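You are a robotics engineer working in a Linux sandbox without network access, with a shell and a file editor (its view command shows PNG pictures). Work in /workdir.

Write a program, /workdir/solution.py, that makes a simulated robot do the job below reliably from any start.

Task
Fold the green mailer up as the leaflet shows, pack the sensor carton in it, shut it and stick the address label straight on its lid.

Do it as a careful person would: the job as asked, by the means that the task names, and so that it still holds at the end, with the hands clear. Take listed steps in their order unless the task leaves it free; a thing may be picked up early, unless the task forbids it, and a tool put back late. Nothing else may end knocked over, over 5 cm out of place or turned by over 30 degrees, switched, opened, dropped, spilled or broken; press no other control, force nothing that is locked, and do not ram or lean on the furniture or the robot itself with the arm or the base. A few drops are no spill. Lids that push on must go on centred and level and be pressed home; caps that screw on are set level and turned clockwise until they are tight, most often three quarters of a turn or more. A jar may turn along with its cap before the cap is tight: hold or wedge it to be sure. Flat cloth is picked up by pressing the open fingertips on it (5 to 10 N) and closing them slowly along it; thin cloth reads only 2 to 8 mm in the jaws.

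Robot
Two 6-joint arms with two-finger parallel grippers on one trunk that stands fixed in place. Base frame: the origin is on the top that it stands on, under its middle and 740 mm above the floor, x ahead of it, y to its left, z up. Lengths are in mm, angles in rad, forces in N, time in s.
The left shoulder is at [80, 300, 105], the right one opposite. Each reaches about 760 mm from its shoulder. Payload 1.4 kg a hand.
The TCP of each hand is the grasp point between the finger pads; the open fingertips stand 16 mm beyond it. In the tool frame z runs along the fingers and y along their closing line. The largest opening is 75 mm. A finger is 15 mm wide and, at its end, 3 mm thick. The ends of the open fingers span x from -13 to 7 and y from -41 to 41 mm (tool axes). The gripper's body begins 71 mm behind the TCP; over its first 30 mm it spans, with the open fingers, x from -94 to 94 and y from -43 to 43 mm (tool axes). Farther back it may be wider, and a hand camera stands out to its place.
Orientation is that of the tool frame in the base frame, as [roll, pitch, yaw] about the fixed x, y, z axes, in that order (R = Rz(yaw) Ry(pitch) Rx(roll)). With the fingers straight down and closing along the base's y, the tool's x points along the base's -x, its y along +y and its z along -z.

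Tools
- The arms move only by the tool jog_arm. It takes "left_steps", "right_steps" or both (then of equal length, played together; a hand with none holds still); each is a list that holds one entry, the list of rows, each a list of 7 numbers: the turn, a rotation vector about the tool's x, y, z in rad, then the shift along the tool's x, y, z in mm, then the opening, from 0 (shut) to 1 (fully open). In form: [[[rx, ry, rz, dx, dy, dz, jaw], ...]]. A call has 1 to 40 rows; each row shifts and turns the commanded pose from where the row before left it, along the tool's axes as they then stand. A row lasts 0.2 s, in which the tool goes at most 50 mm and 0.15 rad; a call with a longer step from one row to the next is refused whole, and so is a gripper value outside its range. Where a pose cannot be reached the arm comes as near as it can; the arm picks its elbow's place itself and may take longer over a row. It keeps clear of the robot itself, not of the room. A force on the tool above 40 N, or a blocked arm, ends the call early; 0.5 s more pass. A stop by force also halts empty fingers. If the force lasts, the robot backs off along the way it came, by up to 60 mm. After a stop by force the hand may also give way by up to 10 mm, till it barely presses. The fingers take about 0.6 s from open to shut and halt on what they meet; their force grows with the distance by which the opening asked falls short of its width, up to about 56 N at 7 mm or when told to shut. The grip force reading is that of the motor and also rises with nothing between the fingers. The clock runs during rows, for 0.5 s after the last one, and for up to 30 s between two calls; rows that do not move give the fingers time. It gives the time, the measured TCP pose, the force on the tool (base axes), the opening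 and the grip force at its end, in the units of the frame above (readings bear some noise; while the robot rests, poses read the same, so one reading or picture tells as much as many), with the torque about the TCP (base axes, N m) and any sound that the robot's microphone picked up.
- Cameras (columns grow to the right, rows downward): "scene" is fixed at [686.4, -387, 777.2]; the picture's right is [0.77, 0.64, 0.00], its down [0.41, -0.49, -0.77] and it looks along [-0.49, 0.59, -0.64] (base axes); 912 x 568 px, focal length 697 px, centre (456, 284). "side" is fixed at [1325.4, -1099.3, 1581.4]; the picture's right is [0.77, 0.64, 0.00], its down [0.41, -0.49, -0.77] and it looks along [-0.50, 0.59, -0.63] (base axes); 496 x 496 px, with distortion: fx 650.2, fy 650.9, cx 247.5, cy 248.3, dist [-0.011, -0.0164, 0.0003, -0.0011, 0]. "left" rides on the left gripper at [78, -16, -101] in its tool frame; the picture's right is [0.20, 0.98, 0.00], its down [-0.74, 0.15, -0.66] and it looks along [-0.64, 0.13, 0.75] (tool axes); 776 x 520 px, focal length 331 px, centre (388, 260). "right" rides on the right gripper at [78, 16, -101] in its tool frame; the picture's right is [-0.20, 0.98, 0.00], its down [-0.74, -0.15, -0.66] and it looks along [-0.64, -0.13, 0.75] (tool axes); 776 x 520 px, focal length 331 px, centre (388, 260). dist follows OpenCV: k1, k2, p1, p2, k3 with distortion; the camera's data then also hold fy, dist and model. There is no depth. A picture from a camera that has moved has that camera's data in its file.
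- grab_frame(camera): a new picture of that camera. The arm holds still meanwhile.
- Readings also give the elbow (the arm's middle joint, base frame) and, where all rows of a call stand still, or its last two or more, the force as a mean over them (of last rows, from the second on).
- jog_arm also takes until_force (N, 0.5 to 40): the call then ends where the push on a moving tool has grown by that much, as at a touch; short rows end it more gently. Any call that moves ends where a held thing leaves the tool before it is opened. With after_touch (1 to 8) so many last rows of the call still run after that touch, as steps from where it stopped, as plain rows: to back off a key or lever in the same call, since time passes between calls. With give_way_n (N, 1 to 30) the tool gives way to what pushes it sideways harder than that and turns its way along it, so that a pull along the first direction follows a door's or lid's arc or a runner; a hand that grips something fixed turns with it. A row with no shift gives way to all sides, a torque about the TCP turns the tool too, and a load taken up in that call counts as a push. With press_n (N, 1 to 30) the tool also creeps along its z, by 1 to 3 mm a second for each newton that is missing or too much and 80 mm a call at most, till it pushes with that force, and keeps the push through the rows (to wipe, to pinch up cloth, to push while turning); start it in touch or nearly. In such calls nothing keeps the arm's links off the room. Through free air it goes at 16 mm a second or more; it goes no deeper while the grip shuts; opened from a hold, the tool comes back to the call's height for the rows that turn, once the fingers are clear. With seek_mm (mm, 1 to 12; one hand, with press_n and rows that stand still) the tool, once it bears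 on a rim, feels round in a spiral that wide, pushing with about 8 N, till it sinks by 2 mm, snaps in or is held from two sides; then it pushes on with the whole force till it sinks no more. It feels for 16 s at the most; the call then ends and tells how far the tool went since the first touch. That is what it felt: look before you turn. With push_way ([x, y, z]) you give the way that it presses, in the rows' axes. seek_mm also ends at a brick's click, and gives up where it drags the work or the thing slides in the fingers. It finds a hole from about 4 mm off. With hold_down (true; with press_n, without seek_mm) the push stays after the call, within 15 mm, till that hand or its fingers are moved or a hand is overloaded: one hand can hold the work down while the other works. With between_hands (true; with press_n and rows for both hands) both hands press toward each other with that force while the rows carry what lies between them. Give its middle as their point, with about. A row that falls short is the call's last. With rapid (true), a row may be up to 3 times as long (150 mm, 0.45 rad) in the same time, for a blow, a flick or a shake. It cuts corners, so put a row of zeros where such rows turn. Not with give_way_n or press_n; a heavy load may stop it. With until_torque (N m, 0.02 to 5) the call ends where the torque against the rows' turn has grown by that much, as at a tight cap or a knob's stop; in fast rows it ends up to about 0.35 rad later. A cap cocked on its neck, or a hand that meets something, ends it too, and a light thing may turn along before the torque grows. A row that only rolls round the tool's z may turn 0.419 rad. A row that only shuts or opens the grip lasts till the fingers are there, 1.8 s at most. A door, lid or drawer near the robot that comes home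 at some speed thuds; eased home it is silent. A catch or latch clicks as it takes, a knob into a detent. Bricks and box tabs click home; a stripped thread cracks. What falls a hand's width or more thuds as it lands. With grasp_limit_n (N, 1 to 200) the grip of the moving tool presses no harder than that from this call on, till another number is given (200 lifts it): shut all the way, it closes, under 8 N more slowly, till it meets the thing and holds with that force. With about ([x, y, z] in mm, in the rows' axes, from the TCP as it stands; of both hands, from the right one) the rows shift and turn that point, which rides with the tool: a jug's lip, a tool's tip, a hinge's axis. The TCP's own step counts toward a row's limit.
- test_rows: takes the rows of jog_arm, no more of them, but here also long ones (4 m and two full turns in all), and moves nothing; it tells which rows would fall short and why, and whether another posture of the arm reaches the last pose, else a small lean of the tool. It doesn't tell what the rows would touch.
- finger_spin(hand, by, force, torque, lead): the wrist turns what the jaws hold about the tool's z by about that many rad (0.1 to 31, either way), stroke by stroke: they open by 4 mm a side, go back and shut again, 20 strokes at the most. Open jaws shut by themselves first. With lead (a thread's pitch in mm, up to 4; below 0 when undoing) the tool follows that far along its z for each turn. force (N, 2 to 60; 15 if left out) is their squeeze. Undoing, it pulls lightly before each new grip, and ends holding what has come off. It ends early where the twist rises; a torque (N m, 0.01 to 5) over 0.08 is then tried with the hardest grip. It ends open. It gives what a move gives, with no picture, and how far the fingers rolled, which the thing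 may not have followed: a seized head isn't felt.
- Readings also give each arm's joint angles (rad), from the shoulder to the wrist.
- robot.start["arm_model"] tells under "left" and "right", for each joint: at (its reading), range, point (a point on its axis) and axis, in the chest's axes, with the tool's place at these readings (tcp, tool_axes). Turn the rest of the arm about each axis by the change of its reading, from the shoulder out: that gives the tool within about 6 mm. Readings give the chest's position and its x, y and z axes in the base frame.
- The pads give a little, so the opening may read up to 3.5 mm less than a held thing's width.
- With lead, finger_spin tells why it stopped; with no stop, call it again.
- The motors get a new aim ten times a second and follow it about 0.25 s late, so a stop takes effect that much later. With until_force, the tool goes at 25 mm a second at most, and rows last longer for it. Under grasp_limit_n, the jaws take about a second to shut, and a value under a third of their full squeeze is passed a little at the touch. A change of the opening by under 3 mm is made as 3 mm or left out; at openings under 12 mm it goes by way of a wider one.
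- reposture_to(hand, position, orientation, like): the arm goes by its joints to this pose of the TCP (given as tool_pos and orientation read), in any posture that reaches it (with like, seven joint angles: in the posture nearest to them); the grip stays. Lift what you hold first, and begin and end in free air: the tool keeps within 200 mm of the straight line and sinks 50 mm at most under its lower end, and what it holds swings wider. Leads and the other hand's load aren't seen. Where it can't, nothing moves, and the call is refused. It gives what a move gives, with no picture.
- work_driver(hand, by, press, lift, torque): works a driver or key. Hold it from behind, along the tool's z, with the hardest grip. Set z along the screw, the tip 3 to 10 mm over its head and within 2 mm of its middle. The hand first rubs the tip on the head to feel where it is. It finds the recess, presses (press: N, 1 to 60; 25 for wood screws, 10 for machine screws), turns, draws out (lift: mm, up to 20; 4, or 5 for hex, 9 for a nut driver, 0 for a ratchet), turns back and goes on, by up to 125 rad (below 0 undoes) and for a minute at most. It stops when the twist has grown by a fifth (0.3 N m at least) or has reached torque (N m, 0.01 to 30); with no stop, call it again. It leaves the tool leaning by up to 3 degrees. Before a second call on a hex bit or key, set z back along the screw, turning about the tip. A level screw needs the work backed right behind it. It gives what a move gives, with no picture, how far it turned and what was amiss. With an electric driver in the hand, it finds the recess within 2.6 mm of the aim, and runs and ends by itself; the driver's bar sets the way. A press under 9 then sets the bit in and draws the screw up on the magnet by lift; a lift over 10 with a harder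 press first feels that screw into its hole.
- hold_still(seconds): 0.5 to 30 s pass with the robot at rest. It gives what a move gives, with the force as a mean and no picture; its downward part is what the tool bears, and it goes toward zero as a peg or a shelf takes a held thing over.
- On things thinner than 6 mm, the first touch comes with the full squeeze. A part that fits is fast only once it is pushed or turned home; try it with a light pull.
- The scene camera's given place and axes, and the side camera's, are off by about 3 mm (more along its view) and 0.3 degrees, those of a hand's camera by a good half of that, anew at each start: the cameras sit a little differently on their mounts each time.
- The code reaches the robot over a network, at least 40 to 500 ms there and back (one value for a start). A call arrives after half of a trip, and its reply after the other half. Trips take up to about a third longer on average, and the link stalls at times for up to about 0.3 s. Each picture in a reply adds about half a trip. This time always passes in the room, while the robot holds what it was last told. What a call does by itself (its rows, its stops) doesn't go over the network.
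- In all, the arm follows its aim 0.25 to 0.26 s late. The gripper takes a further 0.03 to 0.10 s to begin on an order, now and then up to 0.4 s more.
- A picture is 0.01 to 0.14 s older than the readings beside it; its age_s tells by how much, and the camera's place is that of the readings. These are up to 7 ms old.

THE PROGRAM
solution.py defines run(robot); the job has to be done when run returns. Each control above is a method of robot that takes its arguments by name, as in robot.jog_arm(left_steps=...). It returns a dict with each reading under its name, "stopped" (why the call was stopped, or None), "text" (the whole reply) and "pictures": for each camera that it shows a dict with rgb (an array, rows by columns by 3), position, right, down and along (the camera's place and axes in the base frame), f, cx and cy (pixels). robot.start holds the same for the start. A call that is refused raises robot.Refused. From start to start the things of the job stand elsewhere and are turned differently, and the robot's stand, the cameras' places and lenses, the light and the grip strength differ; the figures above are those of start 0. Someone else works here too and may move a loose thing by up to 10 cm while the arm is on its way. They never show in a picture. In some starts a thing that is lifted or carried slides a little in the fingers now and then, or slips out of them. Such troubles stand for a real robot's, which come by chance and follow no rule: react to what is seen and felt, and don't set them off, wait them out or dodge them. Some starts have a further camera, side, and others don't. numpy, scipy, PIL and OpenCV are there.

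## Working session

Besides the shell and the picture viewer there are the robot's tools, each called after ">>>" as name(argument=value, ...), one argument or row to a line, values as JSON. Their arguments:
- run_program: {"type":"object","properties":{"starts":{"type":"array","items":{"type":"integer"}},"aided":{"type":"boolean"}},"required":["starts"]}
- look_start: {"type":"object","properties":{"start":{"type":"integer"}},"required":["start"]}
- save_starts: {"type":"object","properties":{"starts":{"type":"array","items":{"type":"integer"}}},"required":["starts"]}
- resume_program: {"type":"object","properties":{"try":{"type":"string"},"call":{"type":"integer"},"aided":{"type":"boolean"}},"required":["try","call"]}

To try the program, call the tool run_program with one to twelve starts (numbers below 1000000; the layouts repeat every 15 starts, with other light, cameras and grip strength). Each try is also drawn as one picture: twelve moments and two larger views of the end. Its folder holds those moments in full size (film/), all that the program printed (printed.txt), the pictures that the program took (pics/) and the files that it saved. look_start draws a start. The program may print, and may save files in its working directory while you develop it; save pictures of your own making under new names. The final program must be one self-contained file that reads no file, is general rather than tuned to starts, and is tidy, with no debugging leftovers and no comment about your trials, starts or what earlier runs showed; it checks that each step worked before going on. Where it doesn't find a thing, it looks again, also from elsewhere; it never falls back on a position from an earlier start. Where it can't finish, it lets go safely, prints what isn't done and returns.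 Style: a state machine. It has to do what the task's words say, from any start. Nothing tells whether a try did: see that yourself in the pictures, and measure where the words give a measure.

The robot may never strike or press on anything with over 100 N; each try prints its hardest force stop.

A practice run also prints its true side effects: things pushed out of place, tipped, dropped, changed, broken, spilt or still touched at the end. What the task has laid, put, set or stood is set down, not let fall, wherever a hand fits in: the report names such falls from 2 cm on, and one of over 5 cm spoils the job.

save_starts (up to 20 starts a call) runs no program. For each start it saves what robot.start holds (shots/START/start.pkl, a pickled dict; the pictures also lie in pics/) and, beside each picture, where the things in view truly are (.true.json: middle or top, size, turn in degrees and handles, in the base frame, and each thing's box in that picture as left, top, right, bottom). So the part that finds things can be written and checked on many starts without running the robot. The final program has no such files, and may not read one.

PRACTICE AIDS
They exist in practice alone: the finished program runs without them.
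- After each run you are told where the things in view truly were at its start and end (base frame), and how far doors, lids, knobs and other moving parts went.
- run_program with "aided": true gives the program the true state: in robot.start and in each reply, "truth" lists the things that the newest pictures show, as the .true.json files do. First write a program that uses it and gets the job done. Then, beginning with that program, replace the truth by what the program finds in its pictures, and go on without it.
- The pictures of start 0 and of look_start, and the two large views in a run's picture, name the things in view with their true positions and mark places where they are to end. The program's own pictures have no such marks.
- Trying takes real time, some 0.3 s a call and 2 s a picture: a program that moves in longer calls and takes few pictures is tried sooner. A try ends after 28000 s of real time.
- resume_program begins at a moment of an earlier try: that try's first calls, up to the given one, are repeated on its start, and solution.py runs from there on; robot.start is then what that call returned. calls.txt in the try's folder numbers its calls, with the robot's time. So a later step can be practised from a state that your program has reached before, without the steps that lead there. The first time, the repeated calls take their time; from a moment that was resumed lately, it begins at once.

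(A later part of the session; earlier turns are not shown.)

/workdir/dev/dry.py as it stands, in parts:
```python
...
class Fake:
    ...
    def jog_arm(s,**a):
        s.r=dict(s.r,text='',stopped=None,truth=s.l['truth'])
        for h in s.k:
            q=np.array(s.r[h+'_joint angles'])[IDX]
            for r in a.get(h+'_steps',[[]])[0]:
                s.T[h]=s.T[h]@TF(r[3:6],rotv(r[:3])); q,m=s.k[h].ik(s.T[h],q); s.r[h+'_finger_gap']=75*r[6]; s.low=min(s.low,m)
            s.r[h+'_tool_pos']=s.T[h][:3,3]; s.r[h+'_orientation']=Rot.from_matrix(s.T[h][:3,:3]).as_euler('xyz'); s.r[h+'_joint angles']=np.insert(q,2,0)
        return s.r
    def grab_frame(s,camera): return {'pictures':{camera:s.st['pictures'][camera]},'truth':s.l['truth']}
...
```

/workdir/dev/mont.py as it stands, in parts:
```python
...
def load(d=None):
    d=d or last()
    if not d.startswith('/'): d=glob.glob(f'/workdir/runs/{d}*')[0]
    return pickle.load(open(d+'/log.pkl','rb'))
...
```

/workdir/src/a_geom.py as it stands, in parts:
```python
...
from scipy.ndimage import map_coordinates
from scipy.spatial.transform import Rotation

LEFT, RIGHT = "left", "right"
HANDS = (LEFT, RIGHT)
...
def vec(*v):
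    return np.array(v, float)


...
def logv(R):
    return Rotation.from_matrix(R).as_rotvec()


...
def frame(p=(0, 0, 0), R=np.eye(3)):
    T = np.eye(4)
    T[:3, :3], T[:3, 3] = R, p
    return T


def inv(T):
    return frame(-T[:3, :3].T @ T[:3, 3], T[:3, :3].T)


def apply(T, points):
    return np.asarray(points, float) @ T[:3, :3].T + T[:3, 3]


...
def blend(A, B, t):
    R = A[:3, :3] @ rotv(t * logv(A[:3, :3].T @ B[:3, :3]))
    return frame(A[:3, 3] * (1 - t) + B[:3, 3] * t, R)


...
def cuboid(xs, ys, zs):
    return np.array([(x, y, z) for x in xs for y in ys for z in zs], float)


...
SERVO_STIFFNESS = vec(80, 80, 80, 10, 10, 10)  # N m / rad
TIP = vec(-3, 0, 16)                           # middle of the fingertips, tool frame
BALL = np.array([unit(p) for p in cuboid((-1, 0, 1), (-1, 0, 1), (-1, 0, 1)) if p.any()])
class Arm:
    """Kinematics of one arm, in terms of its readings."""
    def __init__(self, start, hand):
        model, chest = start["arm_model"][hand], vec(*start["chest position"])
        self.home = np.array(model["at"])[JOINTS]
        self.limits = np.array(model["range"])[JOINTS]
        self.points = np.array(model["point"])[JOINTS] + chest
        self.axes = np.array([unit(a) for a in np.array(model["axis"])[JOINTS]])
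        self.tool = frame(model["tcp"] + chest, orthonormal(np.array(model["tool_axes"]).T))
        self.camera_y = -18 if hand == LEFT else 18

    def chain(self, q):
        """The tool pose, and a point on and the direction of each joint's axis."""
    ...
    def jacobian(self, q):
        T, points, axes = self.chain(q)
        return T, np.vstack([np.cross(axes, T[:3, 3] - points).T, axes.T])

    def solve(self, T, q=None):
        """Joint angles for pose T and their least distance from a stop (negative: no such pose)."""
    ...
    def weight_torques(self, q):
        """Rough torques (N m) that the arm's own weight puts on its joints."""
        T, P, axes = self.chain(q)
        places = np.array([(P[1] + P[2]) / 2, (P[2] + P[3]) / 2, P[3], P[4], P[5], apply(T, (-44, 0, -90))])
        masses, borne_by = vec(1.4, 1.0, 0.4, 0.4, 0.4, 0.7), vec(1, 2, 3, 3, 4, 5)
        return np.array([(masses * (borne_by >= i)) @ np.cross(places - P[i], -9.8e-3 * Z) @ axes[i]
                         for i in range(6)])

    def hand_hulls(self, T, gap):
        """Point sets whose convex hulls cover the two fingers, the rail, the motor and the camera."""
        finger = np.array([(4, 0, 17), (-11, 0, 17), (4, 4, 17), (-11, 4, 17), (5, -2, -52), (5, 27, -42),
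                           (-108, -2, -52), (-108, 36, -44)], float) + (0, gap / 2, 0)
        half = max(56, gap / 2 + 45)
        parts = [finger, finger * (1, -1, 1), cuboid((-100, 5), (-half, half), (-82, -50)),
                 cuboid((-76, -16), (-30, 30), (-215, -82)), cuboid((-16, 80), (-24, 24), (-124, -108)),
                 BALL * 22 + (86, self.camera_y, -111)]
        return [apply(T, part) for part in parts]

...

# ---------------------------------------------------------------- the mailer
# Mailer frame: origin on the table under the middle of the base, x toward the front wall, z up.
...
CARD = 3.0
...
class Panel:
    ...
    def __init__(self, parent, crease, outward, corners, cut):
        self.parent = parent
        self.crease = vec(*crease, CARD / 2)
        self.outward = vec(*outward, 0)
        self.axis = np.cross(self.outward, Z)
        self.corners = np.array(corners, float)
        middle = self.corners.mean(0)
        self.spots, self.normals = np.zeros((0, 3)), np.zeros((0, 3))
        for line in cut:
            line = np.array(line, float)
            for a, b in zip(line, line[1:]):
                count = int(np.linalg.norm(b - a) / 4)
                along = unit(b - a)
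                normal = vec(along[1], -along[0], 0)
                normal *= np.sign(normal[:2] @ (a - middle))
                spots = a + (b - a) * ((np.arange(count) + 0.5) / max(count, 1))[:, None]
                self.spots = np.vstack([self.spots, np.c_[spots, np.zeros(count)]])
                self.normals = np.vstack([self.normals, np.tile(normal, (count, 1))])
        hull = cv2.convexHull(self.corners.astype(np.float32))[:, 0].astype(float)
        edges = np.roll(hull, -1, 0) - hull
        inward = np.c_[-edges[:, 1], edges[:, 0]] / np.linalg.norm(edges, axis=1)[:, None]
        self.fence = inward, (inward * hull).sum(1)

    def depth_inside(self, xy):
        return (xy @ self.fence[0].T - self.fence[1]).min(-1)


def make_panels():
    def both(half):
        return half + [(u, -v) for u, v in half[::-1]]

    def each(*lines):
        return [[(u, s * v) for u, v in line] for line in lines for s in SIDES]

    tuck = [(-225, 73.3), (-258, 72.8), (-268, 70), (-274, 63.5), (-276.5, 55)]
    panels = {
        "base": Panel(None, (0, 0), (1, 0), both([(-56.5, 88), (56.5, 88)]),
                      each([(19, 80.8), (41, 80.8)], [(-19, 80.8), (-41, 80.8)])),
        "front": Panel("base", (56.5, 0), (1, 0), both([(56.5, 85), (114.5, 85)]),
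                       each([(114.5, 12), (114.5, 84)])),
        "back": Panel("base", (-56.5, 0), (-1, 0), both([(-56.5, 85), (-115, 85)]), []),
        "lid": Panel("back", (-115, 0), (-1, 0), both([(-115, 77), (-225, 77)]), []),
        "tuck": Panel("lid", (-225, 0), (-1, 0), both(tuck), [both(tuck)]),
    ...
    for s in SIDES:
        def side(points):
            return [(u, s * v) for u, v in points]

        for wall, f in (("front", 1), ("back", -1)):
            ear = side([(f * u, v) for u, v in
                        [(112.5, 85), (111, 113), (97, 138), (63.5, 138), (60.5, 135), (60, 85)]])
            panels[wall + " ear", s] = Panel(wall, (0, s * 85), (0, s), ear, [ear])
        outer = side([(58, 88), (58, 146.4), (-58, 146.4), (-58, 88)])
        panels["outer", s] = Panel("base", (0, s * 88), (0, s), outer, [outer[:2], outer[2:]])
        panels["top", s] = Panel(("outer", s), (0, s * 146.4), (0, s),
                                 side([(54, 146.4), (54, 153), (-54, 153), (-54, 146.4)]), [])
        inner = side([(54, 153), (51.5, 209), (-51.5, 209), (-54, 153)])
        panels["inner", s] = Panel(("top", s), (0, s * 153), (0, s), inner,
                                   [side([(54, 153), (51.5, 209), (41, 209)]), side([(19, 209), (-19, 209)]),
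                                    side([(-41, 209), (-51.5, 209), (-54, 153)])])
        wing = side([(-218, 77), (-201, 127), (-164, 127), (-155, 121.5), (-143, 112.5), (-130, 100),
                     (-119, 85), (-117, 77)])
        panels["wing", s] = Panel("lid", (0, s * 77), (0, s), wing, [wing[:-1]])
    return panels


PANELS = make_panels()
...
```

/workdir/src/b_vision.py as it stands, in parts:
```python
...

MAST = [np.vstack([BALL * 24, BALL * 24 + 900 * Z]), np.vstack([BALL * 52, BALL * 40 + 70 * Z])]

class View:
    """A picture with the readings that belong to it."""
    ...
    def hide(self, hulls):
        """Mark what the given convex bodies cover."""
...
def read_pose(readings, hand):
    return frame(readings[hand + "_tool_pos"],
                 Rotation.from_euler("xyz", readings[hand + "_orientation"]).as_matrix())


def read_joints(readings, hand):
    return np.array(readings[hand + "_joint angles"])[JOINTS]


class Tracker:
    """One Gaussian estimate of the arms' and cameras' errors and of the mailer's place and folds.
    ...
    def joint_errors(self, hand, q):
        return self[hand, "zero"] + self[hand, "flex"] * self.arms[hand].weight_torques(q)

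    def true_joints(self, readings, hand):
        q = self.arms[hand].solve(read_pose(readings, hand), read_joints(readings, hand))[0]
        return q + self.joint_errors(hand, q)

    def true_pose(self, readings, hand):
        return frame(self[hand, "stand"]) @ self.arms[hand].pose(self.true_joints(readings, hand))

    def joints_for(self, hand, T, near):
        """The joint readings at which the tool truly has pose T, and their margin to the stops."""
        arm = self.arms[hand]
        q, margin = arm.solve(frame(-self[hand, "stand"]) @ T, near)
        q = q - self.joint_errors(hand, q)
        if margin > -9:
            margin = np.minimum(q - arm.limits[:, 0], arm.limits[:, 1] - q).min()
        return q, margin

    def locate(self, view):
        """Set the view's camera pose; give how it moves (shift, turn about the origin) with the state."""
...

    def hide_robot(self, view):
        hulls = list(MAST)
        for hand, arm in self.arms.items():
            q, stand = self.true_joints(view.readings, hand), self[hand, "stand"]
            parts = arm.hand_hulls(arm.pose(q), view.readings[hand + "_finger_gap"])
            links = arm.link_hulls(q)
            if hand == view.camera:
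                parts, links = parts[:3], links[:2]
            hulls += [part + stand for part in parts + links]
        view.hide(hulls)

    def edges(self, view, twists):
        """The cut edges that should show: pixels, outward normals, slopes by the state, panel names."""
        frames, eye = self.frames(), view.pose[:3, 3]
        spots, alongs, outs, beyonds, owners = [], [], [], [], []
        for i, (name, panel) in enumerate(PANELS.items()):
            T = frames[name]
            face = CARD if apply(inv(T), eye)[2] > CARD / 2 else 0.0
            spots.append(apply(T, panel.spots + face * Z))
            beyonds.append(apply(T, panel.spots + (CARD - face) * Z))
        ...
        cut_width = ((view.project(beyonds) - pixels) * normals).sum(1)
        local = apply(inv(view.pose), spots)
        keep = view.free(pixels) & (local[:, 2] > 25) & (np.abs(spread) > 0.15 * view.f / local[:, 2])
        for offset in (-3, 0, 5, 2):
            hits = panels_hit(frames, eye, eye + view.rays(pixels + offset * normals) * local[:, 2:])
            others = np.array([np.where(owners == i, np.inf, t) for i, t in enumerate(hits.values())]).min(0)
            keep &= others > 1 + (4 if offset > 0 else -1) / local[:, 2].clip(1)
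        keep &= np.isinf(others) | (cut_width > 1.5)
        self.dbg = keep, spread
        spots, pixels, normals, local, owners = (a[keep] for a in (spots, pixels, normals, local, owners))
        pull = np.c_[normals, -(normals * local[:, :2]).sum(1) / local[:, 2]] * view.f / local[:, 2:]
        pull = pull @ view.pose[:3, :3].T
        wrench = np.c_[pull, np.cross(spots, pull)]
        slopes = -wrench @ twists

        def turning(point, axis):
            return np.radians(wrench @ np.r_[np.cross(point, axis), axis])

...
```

View /workdir/start0/pics/000_scene.png

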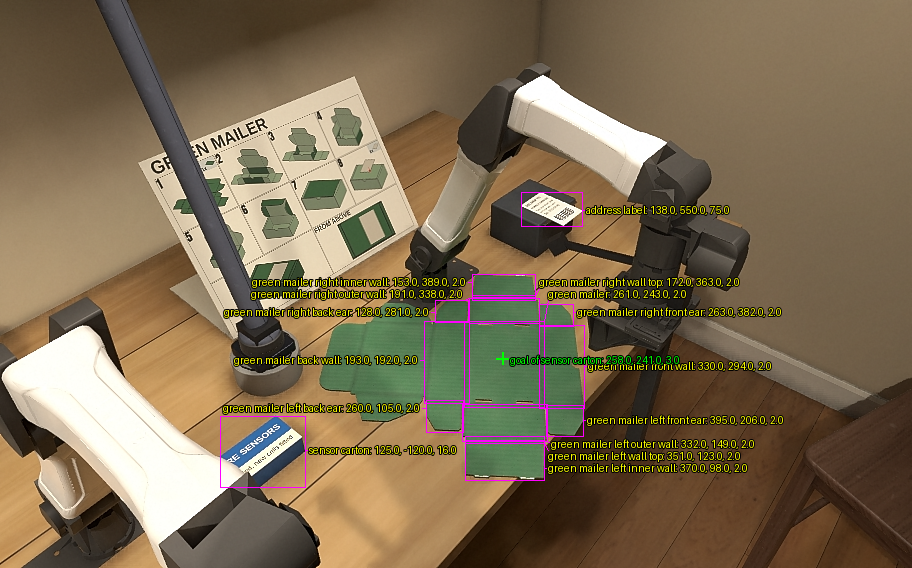

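```bash
cd /workdir; ls runs; ls runs/018*; ls shots/0 shots/0/pics; python3 - <<'E'
import json,glob
t=json.load(open(glob.glob('/workdir/shots/0/pics/*scene*.true.json')[0]))
t=t['things'] if isinstance(t,dict) else t
for x in t: print(x)
E
cat dev/tv.py; cat dev/mont.py; ls v
```

```text
002_start0
003_start12
004_start7
005_start7
006_start10
007_start8
008_start10
008_start14
009_start8
010_start8
011_start8
012_start8
013_start8
014_start8
015_start8
016_start8
017_start8
018_start8
calls.txt
film
film.png
log.pkl
pics
printed.txt
solution.py
shots/0:
pics
start.pkl

shots/0/pics:
000_left.json
000_left.png
000_left.true.json
000_right.json
000_right.png
000_right.true.json
000_scene.json
000_scene.png
000_scene.true.json
000_side.json
000_side.png
000_side.true.json
{'name': 'green mailer', 'centre': [261.0, 243.0, 2.0], 'size': [176.0, 113.0, 3.0], 'yaw': 127.0, 'tilt': 0, 'foot_top_z': [0.0, 3.0], 'box': [464, 321, 544, 407]}
{'name': 'sensor carton', 'centre': [125.0, -120.0, 16.0], 'size': [115.0, 56.0, 32.0], 'yaw': 89.0, 'tilt': 0, 'foot_top_z': [0.0, 32.0], 'box': [220, 416, 305, 487]}
{'name': 'green mailer inside', 'top': [258.0, 241.0, 3.0], 'size': [132.0, 86.0], 'yaw': 127.0}
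{'name': 'address label', 'centre': [138.0, 550.0, 75.0], 'size': [62.0, 94.0, 0.0], 'yaw': 89.0, 'tilt': 0, 'foot_top_z': [74.0, 76.0], 'box': [521, 192, 582, 226]}
{'name': 'green mailer front wall', 'centre': [330.0, 294.0, 2.0], 'moves': 'turns', 'axis': [0.6, -0.8, 0.0], 'pivot': [307.0, 277.0, 2.0], 'now': 0.0, 'shut_open': [90.0, 0.0], 'box': [539, 325, 584, 408]}
{'name': 'green mailer left front ear', 'centre': [395.0, 206.0, 2.0], 'handles': [[403.0, 188.0, 2.0]], 'moves': 'turns', 'axis': [-0.8, -0.6, 0.0], 'pivot': [381.0, 227.0, 2.0], 'now': -0.0, 'shut_open': [90.0, 0.0], 'box': [546, 405, 583, 436]}
{'name': 'green mailer right front ear', 'centre': [263.0, 382.0, 2.0], 'handles': [[248.0, 395.0, 2.0]], 'moves': 'turns', 'axis': [0.8, 0.6, 0.0], 'pivot': [280.0, 363.0, 2.0], 'now': -0.0, 'shut_open': [90.0, 0.0], 'box': [539, 304, 573, 326]}
{'name': 'green mailer left outer wall', 'centre': [332.0, 149.0, 2.0], 'moves': 'turns', 'axis': [-0.8, -0.6, 0.0], 'pivot': [314.0, 173.0, 2.0], 'now': -0.0, 'shut_open': [90.0, 0.0], 'box': [462, 404, 547, 441]}
{'name': 'green mailer left wall top', 'centre': [351.0, 123.0, 2.0], 'moves': 'turns', 'axis': [-0.8, -0.6, 0.0], 'pivot': [349.0, 126.0, 2.0], 'now': 0.0, 'shut_open': [90.0, 0.0], 'box': [465, 436, 544, 443]}
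{'name': 'green mailer left inner wall', 'centre': [370.0, 98.0, 2.0], 'handles': [[383.0, 81.0, 2.0]], 'moves': 'turns', 'axis': [-0.8, -0.6, 0.0], 'pivot': [353.0, 121.0, 2.0], 'now': 0.0, 'shut_open': [90.0, 0.0], 'box': [465, 440, 544, 480]}
{'name': 'green mailer right outer wall', 'centre': [191.0, 338.0, 2.0], 'moves': 'turns', 'axis': [0.8, 0.6, 0.0], 'pivot': [209.0, 314.0, 2.0], 'now': -0.0, 'shut_open': [90.0, 0.0], 'box': [469, 298, 539, 323]}
{'name': 'green mailer back wall', 'centre': [193.0, 192.0, 2.0], 'moves': 'turns', 'axis': [-0.6, 0.8, 0.0], 'pivot': [216.0, 210.0, 2.0], 'now': -0.0, 'shut_open': [90.0, 0.0], 'box': [424, 321, 469, 403]}
{'name': 'green mailer left back ear', 'centre': [260.0, 105.0, 2.0], 'handles': [[275.0, 92.0, 2.0]], 'moves': 'turns', 'axis': [-0.8, -0.6, 0.0], 'pivot': [243.0, 124.0, 2.0], 'now': 0.0, 'shut_open': [90.0, 0.0], 'box': [426, 400, 463, 432]}
{'name': 'green mailer right wall top', 'centre': [172.0, 363.0, 2.0], 'moves': 'turns', 'axis': [0.8, 0.6, 0.0], 'pivot': [174.0, 361.0, 2.0], 'now': 0.0, 'shut_open': [90.0, 0.0], 'box': [472, 295, 535, 300]}
{'name': 'green mailer right inner wall', 'centre': [153.0, 389.0, 2.0], 'handles': [[140.0, 406.0, 2.0]], 'moves': 'turns', 'axis': [0.8, 0.6, 0.0], 'pivot': [170.0, 366.0, 2.0], 'now': 0.0, 'shut_open': [90.0, 0.0], 'box': [472, 274, 535, 297]}
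{'name': 'green mailer right back ear', 'centre': [128.0, 281.0, 2.0], 'handles': [[120.0, 299.0, 2.0]], 'moves': 'turns', 'axis': [0.8, 0.6, 0.0], 'pivot': [142.0, 260.0, 2.0], 'now': 0.0, 'shut_open': [90.0, 0.0], 'box': [435, 300, 468, 322]}
import sys; sys.path.insert(0,'/workdir/src')
from b_vision import *
import pickle,glob,json,time,cal
from mont import load,mont
np.set_printoptions(precision=1,suppress=True,linewidth=200)
def overlay(tr,v):
    im=np.ascontiguousarray(v.rgb[...,::-1]); im[v.hidden>0]=im[v.hidden>0]//2+(60,0,0)
    px,n,J,o=tr.edges(v,tr.locate(v))
    if len(px):
        e=v.green_ends(px,n,np.full(len(px),4.))
        for p,m in zip(px,e): cv2.circle(im,(int(p[0]*16),int(p[1]*16)),24,(0,255,255) if abs(m)<1.8 else (0,0,255),-1,shift=4)
    return im
if __name__=='__main__':
  if sys.argv[1]=='scene':
    ims=[]
    for s in range(15):
        st=pickle.load(open(f'../shots/{s}/start.pkl','rb')); tr=Tracker({h:Arm(st,h) for h in HANDS}); v=View('scene',st['pictures']['scene'],st)
        t=json.load(open(glob.glob(f'../shots/{s}/pics/*scene*.true.json')[0])); t=t if isinstance(t,list) else t['things']; B=cal.boxT(t)
        t0=time.time(); sc=tr.search_blank(v); a=tr['base'].copy(); t1=time.time(); m=sum(tr.update(v,3).values()); tru=np.r_[B[:2,3],np.degrees(np.arctan2(B[1,0],B[0,0]))]
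        print(s,round(sc,2),a-tru,tr['base']-tru,m,round(t1-t0,2),round(time.time()-t1,2)); ims.append(overlay(tr,v))
    mont(ims[:6],3,600,'../v/m.png')
  else:
    L=load(sys.argv[1]); s=int(glob.glob(f'../runs/{sys.argv[1]}*')[0].split('start')[1]); st=pickle.load(open(f'../shots/{s}/start.pkl','rb'))
    tr=Tracker({h:Arm(st,h) for h in HANDS}); v=View('scene',st['pictures']['scene'],st); tr.search_blank(v); tr.update(v,3); ims=[]
    for i,l in enumerate(L):
        v=View(l['cam'],l['pic'],l['r']); tr.reset('jitter',0,1e-3); h=l['cam']
        if h not in HANDS: continue
        T0=tr.base(); C0=tr.true_pose(l['r'],h); m=sum(tr.update(v,4).values()); tr.locate(v); Cj=v.pose; j=tr['jitter'].copy(); tr.reset('jitter',0,1e-3); tr.locate(v)
        e=apply(inv(tr.base())@Cj@inv(v.pose)@tr.true_pose(l['r'],h),TIP)-apply(inv(T0)@C0,TIP); tr.reset('jitter',j,1e-3)
        print(i,h[0],m,e,end=' | '); ims.append(overlay(tr,v))
    print()
    for h in HANDS: print(np.degrees(tr[h,'zero']),tr[h,'flex']*1000,tr[h,'stand'],tr[h,'mount']*[1,1,1,57,57,57])
    mont(ims[:12],3,560,'../v/m.png')
import sys,pickle,cv2,numpy as np,glob
def mont(ims,cols,w,out,tags=None):
    T=[]
    for i,im in enumerate(ims):
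        h=int(w*520/776); s=min(w/im.shape[1],h/im.shape[0]); t=np.zeros((h,w,3),np.uint8)
        r=cv2.resize(im,None,fx=s,fy=s,interpolation=cv2.INTER_AREA if s<1 else cv2.INTER_CUBIC); t[:r.shape[0],:r.shape[1]]=r[:h,:w]
        cv2.putText(t,str(tags[i] if tags else i),(4,16),0,.55,(0,255,255),1,cv2.LINE_AA); T.append(t)
    while len(T)%cols: T.append(T[0]*0)
    cv2.imwrite(out,np.vstack([np.hstack(T[i:i+cols]) for i in range(0,len(T),cols)]))
def last(k=-1): return sorted(glob.glob('/workdir/runs/*'))[k]
def load(d=None):
    d=d or last()
    if not d.startswith('/'): d=glob.glob(f'/workdir/runs/{d}*')[0]
    return pickle.load(open(d+'/log.pkl','rb'))
if __name__=='__main__':
    a=sys.argv[1:]; L=load(a[0] if a and a[0]!='-' else None)
    cols=int(a[1]) if len(a)>1 else 3; w=int(a[2]) if len(a)>2 else 500
    idx=eval(a[3]) if len(a)>3 else range(len(L))
    mont([np.ascontiguousarray(L[i]['pic']['rgb'][...,::-1]) for i in idx],cols,w,'/workdir/v/m.png',[f"{i} {L[i]['tag']}" for i in idx])
flat.png
leaf.png
m.png
m0.png
m1.png
m2.png
rect.py
rect2.py
```

```bash
cd /workdir/dev; cat > t4.py <<'E'
import sys; sys.path.insert(0,'/workdir/src')
from b_vision import *
import pickle,glob
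from mont import load
np.set_printoptions(precision=2,suppress=True,linewidth=200)
for run in sys.argv[1:]:
    L=load(run); s=int(glob.glob(f'../runs/{run}*')[0].split('start')[1]); st=pickle.load(open(f'../shots/{s%15}/start.pkl','rb'))
    prev={}
    print(run)
    for l in L:
        h=l['cam']
        if h not in HANDS or 'cmd' not in l: continue
        a=Arm(st,h); q=a.solve(read_pose(l['r'],h),read_joints(l['r'],h))[0]; qc=a.solve(l['cmd'][h],q)[0]
        d=np.sign(np.round(qc-prev.get(h,a.home),2)); prev[h]=qc
        print(h[0],np.degrees(qc-q),d.astype(int),(l['cmd'][h]-read_pose(l['r'],h))[:3,3],a.weight_torques(q)[1:3])
E
python3 t4.py 014 008_start14 | head -40; python3 - <<'E'
import pickle
L=pickle.load(open('/workdir/runs/018_start8/log.pkl','rb'))
print([t['name'] for t in L[0]['truth']])
print([t for t in L[0]['truth'] if 'lid' in t['name'] or 'tuck' in t['name'] or 'wing' in t['name']])
E
```

```text
014
r [-0.02 -0.29  0.36 -0.33 -0.65 -0.88] [ 1 -1  1 -1 -1 -1] [-0.62  1.26  0.82] [5.54 6.68]
r [-0.05 -0.28  0.34 -0.31 -0.66 -0.91] [0 0 0 0 0 0] [-0.52  1.16  0.82] [5.54 6.68]
r [-0.05 -0.27  0.31 -0.28 -0.66 -0.91] [0 0 0 0 0 0] [-0.52  1.16  0.92] [5.54 6.68]
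008_start14
l [-0.23 -0.19 -0.01  0.12 -0.42 -0.43] [-1 -1  1 -1 -1 -1] [-0.12 -0.03  0.78] [1.65 7.05]
l [-0.13  0.29 -0.56  0.44 -0.06 -0.36] [ 1  1 -1  1  1 -1] [0.67 0.59 1.31] [5.19 6.46]
l [ 0.12  0.2   0.13 -0.22  0.39  0.21] [ 1  1 -1 -1  1  1] [ 0.6  -0.4  -1.21] [6.55 6.38]
l [-0.3   0.5   0.05  0.18 -0.25 -0.  ] [-1  1  1  1 -1  1] [-0.44  0.73 -1.48] [7.84 5.07]
l [ 0.48 -0.34  0.49 -0.58  0.48  0.11] [ 1 -1  1 -1  1 -1] [-0.1  -0.59 -1.16] [3.65 6.63]
l [ 0.13 -0.35  0.23 -0.05 -0.25  0.43] [-1  1 -1  1 -1  1] [-1.18 -0.79  0.96] [5.36 5.88]
l [-0.2   0.02 -0.24 -0.03  0.29 -0.27] [-1  1 -1  1  1 -1] [1.18 1.75 0.93] [6.16 6.28]
l [ 0.61 -0.08  0.38 -0.22  0.4   0.31] [ 1  1 -1 -1  1 -1] [-1.81 -1.24 -1.12] [7.11 6.33]
l [ 0.44 -0.37  0.44 -0.38 -0.1  -0.18] [ 1 -1  1 -1 -1 -1] [-1.61 -1.08 -0.61] [4.29 6.55]
l [ 0.22  0.54 -0.82  0.89  0.21  0.72] [-1  1 -1  1  1  1] [ 0.17 -1.11  0.83] [9.16 5.86]
l [ 0.26 -0.53  0.77 -1.   -0.06  0.31] [-1 -1  1 -1 -1 -1] [ 1.1  -1.   -0.91] [0.99 6.95]
l [ 0.32  0.17 -0.2   0.35  0.18  0.57] [ 1  1 -1  1  1  1] [-0.53 -0.88  0.17] [4.07 6.37]
l [-0.38  0.71 -0.66  0.2  -0.28 -0.45] [-1  1 -1  1 -1 -1] [ 2.22  0.35 -0.23] [6.68 6.06]
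l [-0.12 -0.73  1.11 -0.51 -0.37 -0.06] [ 1 -1  1 -1 -1  1] [-2.16  0.92 -2.54] [2.3  6.79]
l [ 0.06  0.29 -0.23  0.16  0.56  0.48] [ 0  1 -1  1  1  1] [1.46 0.59 0.3 ] [6.54 5.57]
l [ 0.05 -0.19 -0.03 -0.5   0.2  -0.55] [ 1 -1  1 -1  0 -1] [ 1.85 -0.93  0.86] [6.28 5.67]
l [ 0.04 -0.49  0.07  0.41  0.16  0.44] [-1 -1  1  1  1  1] [-1.28  0.72  1.79] [4.72 5.72]
l [ 0.17 -0.04 -0.17  0.17 -0.23 -0.08] [-1  1 -1  1 -1 -1] [-0.46 -1.36  1.04] [5.73 6.15]
l [ 0.79 -0.34  0.53 -0.57  0.76  0.74] [ 1 -1  1 -1  1  1] [ 0.23 -1.55 -0.82] [3.47 6.66]
l [ 0.36 -0.65  0.68 -0.09  0.4   0.23] [-1 -1  1 -1  1 -1] [-2.37 -0.67 -1.14] [3.19 6.65]
l [ 1.02  1.2  -0.58  0.34  0.76  1.28] [ 1  1 -1  1  1  1] [ 1.49 -4.27 -1.49] [4.56 6.51]
l [ 0.16 -0.16  0.29 -0.29 -0.24  0.11] [-1  1 -1  1 -1 -1] [-0.48 -1.27 -0.06] [5.19 6.36]
r [ 0.12  0.26 -0.8   0.47  0.22  0.03] [ 1  1 -1 -1  1  1] [-0.21  1.39  2.05] [12.22  6.86]
r [-0.26 -0.47  0.25  0.07 -0.26 -0.4 ] [-1 -1  1  1 -1 -1] [ 1.28 -1.54  2.36] [12.04  6.84]
r [-0.28  0.86 -1.54  1.11  0.16 -0.13] [-1  1 -1  1  1 -1] [ 2.56 -0.61  0.68] [11.84  6.15]
r [-0.05 -0.31  0.02  0.02 -0.12  0.01] [-1 -1  1 -1 -1 -1] [-0.23 -0.24  2.15] [7.84 6.89]
r [ 0.12  0.24 -0.33  0.35  0.33  0.29] [ 1  1 -1  1  1  1] [-0.3   0.08 -0.7 ] [10.94  7.1 ]
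r [-0.15 -0.12 -0.09  0.11 -0.21  0.18] [-1 -1  1 -1 -1  1] [ 0.35 -0.21  1.38] [8.98 6.87]
r [ 0.14  0.13 -0.12  0.04  0.25  0.04] [ 1  1 -1  1  1 -1] [-0.38  0.56  0.06] [11.91  6.18]
r [-0.41 -0.09 -0.54  0.42 -0.4   0.34] [-1 -1  1 -1 -1  1] [ 1.68 -0.63  3.64] [10.07  6.34]
r [ 0.01 -0.28  0.14 -0.33  0.25  0.25] [ 1 -1  1 -1  1  1] [0.75 0.35 1.73] [8.66 6.87]
r [ 0.09  0.09 -0.3   0.55  0.22 -0.38] [ 1  1 -1  1  1 -1] [-0.11 -0.69  0.33] [10.76  7.  ]
r [-0.39  0.47 -0.49  0.03 -0.72  0.2 ] [-1  1 -1  1 -1  1] [2.32 0.66 0.1 ] [12.03  6.72]
r [ 0.16  0.21 -0.47  0.39  0.09  0.43] [ 1 -1  1  1  1  1] [-0.45  0.89  0.88] [8.33 6.38]
r [-0.1   0.72 -0.86  0.35 -0.51 -0.08] [-1  1  1 -1 -1 -1] [1.67 1.5  0.16] [10.09  6.66]
['green mailer', 'sensor carton', 'green mailer inside', 'address label', 'green mailer front wall', 'green mailer left front ear', 'green mailer left outer wall', 'green mailer right front ear', 'green mailer left wall top', 'green mailer left inner wall', 'green mailer right outer wall', 'green mailer back wall', 'green mailer left back ear', 'green mailer right wall top', 'green mailer right inner wall', 'green mailer right back ear']
[]
```

```bash
cd /workdir/src; python3 - <<'E'
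import re
s=open('a_geom.py').read()
s=s.replace("80.8","80.0")
s=s.replace("[(-225, 73.3), (-258, 72.8), (-268, 70), (-274, 63.5), (-276.5, 55)]","[(-225, 73.3), (-258, 72.6), (-267.4, 69.2), (-273.2, 63), (-276.5, 55)]")
s=s.replace("side([(58, 88), (58, 146.4), (-58, 146.4), (-58, 88)])","side([(58.2, 88), (58.2, 146.4), (-58.2, 146.4), (-58.2, 88)])")
s=s.replace("51.5, 209)","51.1, 209.6)").replace("41, 209)","41, 209.6)").replace("19, 209)","19, 209.6)")
s=s.replace("""[(-218, 77), (-201, 127), (-164, 127), (-155, 121.5), (-143, 112.5), (-130, 100),
                     (-119, 85), (-117, 77)]""","""[(-218.3, 77), (-201.3, 126.7), (-164, 126.7), (-155, 121.5), (-142.6, 113), (-128.8, 101),
                     (-118.6, 85.3), (-117, 77)]""")
s=s.replace("""        self.fence = inward, (inward * hull).sum(1)
""","""        self.fence = inward, (inward * hull).sum(1)
        low, high = hull.min(0), hull.max(0)
        grid = cuboid(np.arange(low[0], high[0], 12), np.arange(low[1], high[1], 12), [0])[:, :2]
        rim = [a + e * t for a, e in zip(hull, edges) for t in np.arange(0, 1, 7 / np.linalg.norm(e))]
        cloud = np.vstack([grid[self.depth_inside(grid) > 4], rim])
        self.cloud = np.c_[cloud, np.full(len(cloud), CARD / 2)]
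""")
s=s.replace("from scipy.spatial.transform","from scipy.spatial import ConvexHull\nfrom scipy.spatial.transform")
old=s[s.index("    def hand_hulls(self, T, gap):"):s.index("# ---------------------------------------------------------------- the mailer")]
new='''    def hand_parts(self, gap):
        """The convex bodies (tool frame) that cover the two fingers, the rail, the motor and the camera."""
        gap = round(gap)
        if gap not in self.parts:
            tip = np.array([(4, 0, 16), (-9, 0, 16), (4, 3, 16), (-9, 3, 16), (5, 0, -17), (-40, 0, -17),
                            (5, 8, -17), (-40, 8, -17)], float) + (0, gap / 2, 0)
            root = np.array([(5, 0, -17), (-40, 0, -17), (5, 8, -17), (-40, 8, -17), (5, -2, -52), (5, 27, -42),
                             (-108, -2, -52), (-108, 34, -44)], float) + (0, gap / 2, 0)
            half, mirror = max(56, gap / 2 + 45), (1, -1, 1)
            self.parts[gap] = [Body(points) for points in (
                tip, tip * mirror, root, root * mirror, cuboid((-100, 5), (-half, half), (-82, -50)),
                cuboid((-76, -16), (-30, 30), (-215, -82)), cuboid((-16, 80), (-24, 24), (-124, -108)),
                BALL * 22 + (86, self.camera_y, -111))]
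        return self.parts[gap]

    def links(self, joint_points):
        """The foot and the links as capsules: two ends and a radius each."""
        P = joint_points
        return [(P[0] * (1, 1, 0) + 30 * Z, P[1], 52), (P[1], P[2], 48), (P[2], P[3], 68), (P[3], P[5], 48)]


class Body:
    """A convex body."""

    def __init__(self, points):
        hull = ConvexHull(points)
        self.corners, self.planes = points[hull.vertices], np.unique(hull.equations.round(4), axis=0)
        pairs = self.corners[:, None], self.corners[None]
        spots = np.vstack([(pairs[0] * t + pairs[1] * (1 - t)).reshape(-1, 3) for t in (0, 0.2, 0.4)])
        self.cloud = spots[np.unique((spots / 14).round(), axis=0, return_index=True)[1]]

    def distance(self, points):
        return (points @ self.planes[:, :3].T + self.planes[:, 3]).max(1).min()


def capsule_distance(points, a, b, radius):
    along = np.clip((points - a) @ (b - a) / ((b - a) @ (b - a)), 0, 1)
    return np.linalg.norm(points - a - along[:, None] * (b - a), axis=1).min() - radius


'''
s=s.replace(old,new).replace("        self.camera_y = -18 if hand == LEFT else 18\n","        self.camera_y = -18 if hand == LEFT else 18\n        self.parts = {}\n")
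open('a_geom.py','w').write(s)
s=open('b_vision.py').read()
s=s.replace("        self.dbg = keep, spread\n","")
old=s[s.index("    def hide_robot"):s.index("    def edges")]
new='''    def hide_robot(self, view):
        hulls = []
        capsules = list(MAST)
        for hand, arm in self.arms.items():
            tool, points, _ = arm.chain(self.true_joints(view.readings, hand))
            stand = self[hand, "stand"]
            parts, links = arm.hand_parts(view.readings[hand + "_finger_gap"]), arm.links(points + stand)
            if hand == view.camera:
                parts, links = parts[:5], links[:2]
            hulls += [apply(tool, part.corners) + stand for part in parts]
            capsules += links
        view.hide(hulls + [np.vstack([a + BALL * r, b + BALL * r]) for a, b, r in capsules])

'''
s=s.replace(old,new)
s=s.replace("MAST = [np.vstack([BALL * 24, BALL * 24 + 900 * Z]), np.vstack([BALL * 52, BALL * 40 + 70 * Z])]","MAST = [(vec(0, 0, 0), 900 * Z, 24), (vec(0, 0, 0), 60 * Z, 52)]")
open('b_vision.py','w').write(s)
E
cat > c_motion.py <<'E'
from b_vision import *


# ---------------------------------------------------------------- moving

class Failed(Exception):
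    """A step did not work."""


class Step:
    """A true pose of the tool, its opening, and what it is to exert there (N at `point`, N mm)."""

    def __init__(self, pose, gap=0.0, force=(0, 0, 0), point=TIP, torque=(0, 0, 0)):
        self.pose, self.gap = pose, gap
        self.wrench = np.r_[force, np.cross(pose[:3, :3] @ point, force) + torque]


class Obstacles:
    """What one arm has to keep clear of."""

    def __init__(self, cell, hand, frames=None, other=None, skip=()):
        self.cell, self.hand, self.arm = cell, hand, cell.arms[hand]
        frames = cell.tracker.frames() if frames is None else frames
        clouds = [apply(frames[name], panel.cloud) for name, panel in PANELS.items() if name not in skip]
        clouds += [cloud for name, cloud in cell.things.items() if name not in skip]
        self.cloud = np.vstack(clouds)
        name = opposite(hand)
        q, gap = other or (cell.joints(name), cell.gap(name))
        tool, points, _ = cell.tracker.true_chain(name, q)
        self.capsules = MAST + cell.arms[name].links(points)
        self.other_hand = apply(tool, np.vstack([part.cloud for part in cell.arms[name].hand_parts(gap)]))

    def clearances(self, q, gap):
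        """Room (mm) of the fingertips to the things, of the rest of the arm to them, and to the robot."""
        tool, points, _ = self.cell.tracker.true_chain(self.hand, q)
        parts, links = self.arm.hand_parts(gap), self.arm.links(points)
        local = apply(inv(tool), self.cloud)
        local = np.vstack([local[np.abs(local + 90 * Z).max(1) < 170], 999 * Z])
        rooms = [min(part.distance(local) - CARD / 2, apply(tool, part.corners)[:, 2].min()) for part in parts]
        rooms += [min(capsule_distance(self.cloud, *link), link[1][2] - link[2]) for link in links[1:]]
        corners = apply(tool, np.vstack([part.corners for part in parts[2:]]))
        spine = np.vstack([a + (b - a) * np.linspace(0, 1, 7)[:, None] for a, b, _ in links[2:]])
        local = apply(inv(tool), self.other_hand)
        robot = [part.distance(local) for part in parts]
        robot += [capsule_distance(self.other_hand, *link) for link in links[2:]]
        robot += [capsule_distance(corners, *capsule) for capsule in self.capsules + links[:2]]
        robot += [capsule_distance(spine, *capsule) - 50 for capsule in self.capsules]
        return min(rooms[:2]), min(rooms[2:]), min(robot)

    def room(self, q, gap):
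        tips, rest, robot = self.clearances(q, gap)
        return min(tips, rest, robot - 5)

    def route(self, start, goal, gap, wanted=18.0):
        """Joint waypoints from start to goal that keep clear, by growing a tree from each end."""
        reach = vec(400, 400, 350, 220, 220, 110)
        ends = [(q, min(wanted, self.room(q, gap) - 1)) for q in (start, goal)]

        def length(a, b):
            return np.linalg.norm((a - b) * reach, axis=-1)

        def clear_up_to(a, b):
            last, count = a, int(length(a, b) / 14) + 1
            for q in a + (b - a) * (np.arange(1, count + 1) / count)[:, None]:
                need = min([wanted] + [least + 0.12 * length(q, end) for end, least in ends])
                if q[2] > 2.75 or self.room(q, gap) < need:
                    return last, False
                last = q
            return b, True

        if clear_up_to(start, goal)[1]:
            return [goal]
        random = np.random.default_rng(0)
        trees = [[(start, [start])], [(goal, [goal])]]
        low, high = (self.arm.limits + (0.08, -0.08)).T
        for attempt in range(600):
            centre = start + (goal - start) * random.random()
            aim = np.clip(centre + random.standard_normal(6) * (60 + attempt) / reach, low, high)
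            ways = []
            for tree in trees if attempt % 2 else trees[::-1]:
                near, way = tree[length(np.array([q for q, _ in tree]), aim).argmin()]
                aim, arrived = clear_up_to(near, aim)
                if aim is near:
                    break
                tree.append((aim, way + [aim]))
                ways.append(way + [aim])
            if len(ways) == 2 and arrived:
                first, second = ways if attempt % 2 else ways[::-1]
                way, result = first + second[-2::-1], [start]
                while result[-1] is not way[-1]:
                    at = next(i for i, q in enumerate(way) if q is result[-1])
                    result.append(next((q for q in way[:at + 1:-1] if clear_up_to(way[at], q)[1]), way[at + 1]))
                return result[1:]
        raise Failed("found no free way for the %s arm" % self.hand)


def opposite(hand):
    return RIGHT if hand == LEFT else LEFT


class Cell:
    """The robot, moved by true poses, and what is known of the things around it."""

    def __init__(self, robot):
        self.robot, self.readings = robot, robot.start
        self.arms = {hand: Arm(robot.start, hand) for hand in HANDS}
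        self.tracker = Tracker(self.arms)
        self.aim = {hand: read_pose(robot.start, hand) for hand in HANDS}
        self.opening = {hand: self.gap(hand) for hand in HANDS}
        self.things = {}

    def joints(self, hand):
        return read_joints(self.readings, hand)

    def pose(self, hand):
        return self.tracker.true_pose(self.readings, hand)

    def gap(self, hand):
        return self.readings[hand + "_finger_gap"]

    def view(self, camera):
        view = View(camera, self.robot.grab_frame(camera=camera)["pictures"][camera], self.readings)
        self.tracker.locate(view)
        return view

    def aims(self, hand, steps):
        """The poses to command for these steps: soft joints need a lead to exert a force."""
        arm, q, result = self.arms[hand], self.joints(hand), []
        for step in steps:
            q, margin = self.tracker.joints_for(hand, step.pose, q)
            if margin < 0:
                raise Failed("the %s arm can't reach a pose" % hand)
            lead = arm.jacobian(q)[1].T @ step.wrench / 1000 / SERVO_STIFFNESS
            result.append((arm.pose(np.clip(q + lead, *(arm.limits + (0.01, -0.01)).T)), step.gap))
        return result

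    def play(self, aims, pace, turn=0.14, **options):
        """Run through the aims of one hand or both, by at most `pace` mm a row. False if it was stopped."""
        rows, last = {hand: [] for hand in aims}, {hand: (self.aim[hand], self.opening[hand]) for hand in aims}
        for index in range(max(map(len, aims.values()))):
            goals = {hand: way[min(index, len(way) - 1)] for hand, way in aims.items()}
            moves = [inv(last[hand][0]) @ goal[0] for hand, goal in goals.items()]
            count = int(max(max(np.linalg.norm(M[:3, 3]) / pace, np.linalg.norm(logv(M[:3, :3])) / turn)
                            for M in moves)) + 1
            for hand, (pose, gap) in goals.items():
                rows[hand] += [(blend(last[hand][0], pose, t), last[hand][1] * (1 - t) + gap * t)
                               for t in np.arange(1, count + 1) / count]
            last = goals
        for first in range(0, len(rows[hand]), 40):
            call = {}
            for hand in aims:
                call[hand + "_steps"] = [[]]
                for pose, gap in rows[hand][first:first + 40]:
                    move = inv(self.aim[hand]) @ pose
                    row = np.r_[logv(move[:3, :3]), move[:3, 3], np.clip(gap / 75, 0, 1)]
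                    call[hand + "_steps"][0].append(row.tolist())
                    self.aim[hand], self.opening[hand] = pose, gap
            self.readings = self.robot.jog_arm(**call, **options)
            if self.readings["stopped"]:
                for hand in aims:
                    self.aim[hand] = read_pose(self.readings, hand)
                return False
        return True

    def move(self, hand, steps, pace=15, **options):
        return self.play({hand: self.aims(hand, steps)}, pace, **options)

    def set_gap(self, hand, gap, **options):
        self.opening[hand] = gap
        return self.play({hand: [(self.aim[hand], gap)]}, 1, **options)

    def travel(self, hand, pose, gap=0.0, near=None):
        """Go through free air to a pose."""
        arm, start = self.arms[hand], self.joints(hand)
        goal, margin = self.tracker.joints_for(hand, pose, start if near is None else near)
        if margin < 0:
            raise Failed("the %s arm can't reach a pose" % hand)
        way = [start] + Obstacles(self, hand).route(start, goal, max(gap, self.gap(hand)))
        aims = []
        for a, b in zip(way, way[1:]):
            count = int(np.abs((b - a) * (1.2, 1.2, 1, 1, 1, 1)).max() / 0.11) + 1
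            aims += [(arm.pose(a + (b - a) * t), gap) for t in np.arange(1, count + 1) / count]
        if not self.play({hand: aims}, 48, 0.148):
            raise Failed("the %s arm met something on its way" % hand)
E
python3 - <<'E'
s=open('/workdir/src/b_vision.py').read()
s=s.replace('''    def joints_for(self''','''    def true_chain(self, hand, q):
        """Like Arm.chain, but where the arm truly is at joint readings q."""
        tool, points, axes = self.arms[hand].chain(q + self.joint_errors(hand, q))
        return frame(self[hand, "stand"]) @ tool, points + self[hand, "stand"], axes

    def joints_for(self''')
open('/workdir/src/b_vision.py','w').write(s)
E
cat /workdir/runs/016_start8/calls.txt | tail -12; python3 - <<'E'
import pickle,numpy as np
st=pickle.load(open('/workdir/shots/8/start.pkl','rb'))
print(st['arm_model']['left'])
E
```

```text
31 48.1 s jog_arm
32 49.1 s jog_arm
33 49.9 s jog_arm
34 50.7 s jog_arm
35 52.3 s jog_arm
36 53.5 s jog_arm
37 54.3 s jog_arm
38 57.1 s jog_arm
39 57.2 s grab_frame
40 58.5 s jog_arm
41 59.5 s jog_arm
42 59.6 s grab_frame
{'at': [0.00716, 0.44, 0.0, 1.32139, 1.39557, 1.56608, 0.00698], 'range': [[-2.58309, 3.01942], [-1.53589, 2.05949], [0.0, 0.0], [0.03491, 3.05433], [-1.53589, 1.53589], [0.03491, 3.10669], [-2.05949, 2.05949]], 'point': [[60.0, 300.0, -40.9], [80.0, 299.8, 0.0], [80.0, 299.8, 0.0], [192.5, 299.0, 238.9], [444.4, 297.2, 251.4], [482.7, 296.9, 176.8], [442.7, 297.1, 142.1]], 'axis': [[0.0, 0.0, -1.0], [0.0072, 1.0, 0.0], [0.0, 0.0, 0.0], [0.0072, 1.0, 0.0], [0.0072, 1.0, 0.0], [0.9999, -0.0072, -0.0154], [0.0154, 0.0046, 0.9999]], 'slides': [False, False, False, False, False, False, False], 'tcp': [396.7, 296.5, 11.8], 'tool_axes': [[-0.9999, 0.0002, 0.0154], [0.0002, 1.0, -0.0046], [-0.0154, -0.0046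, -0.9999]]}
```

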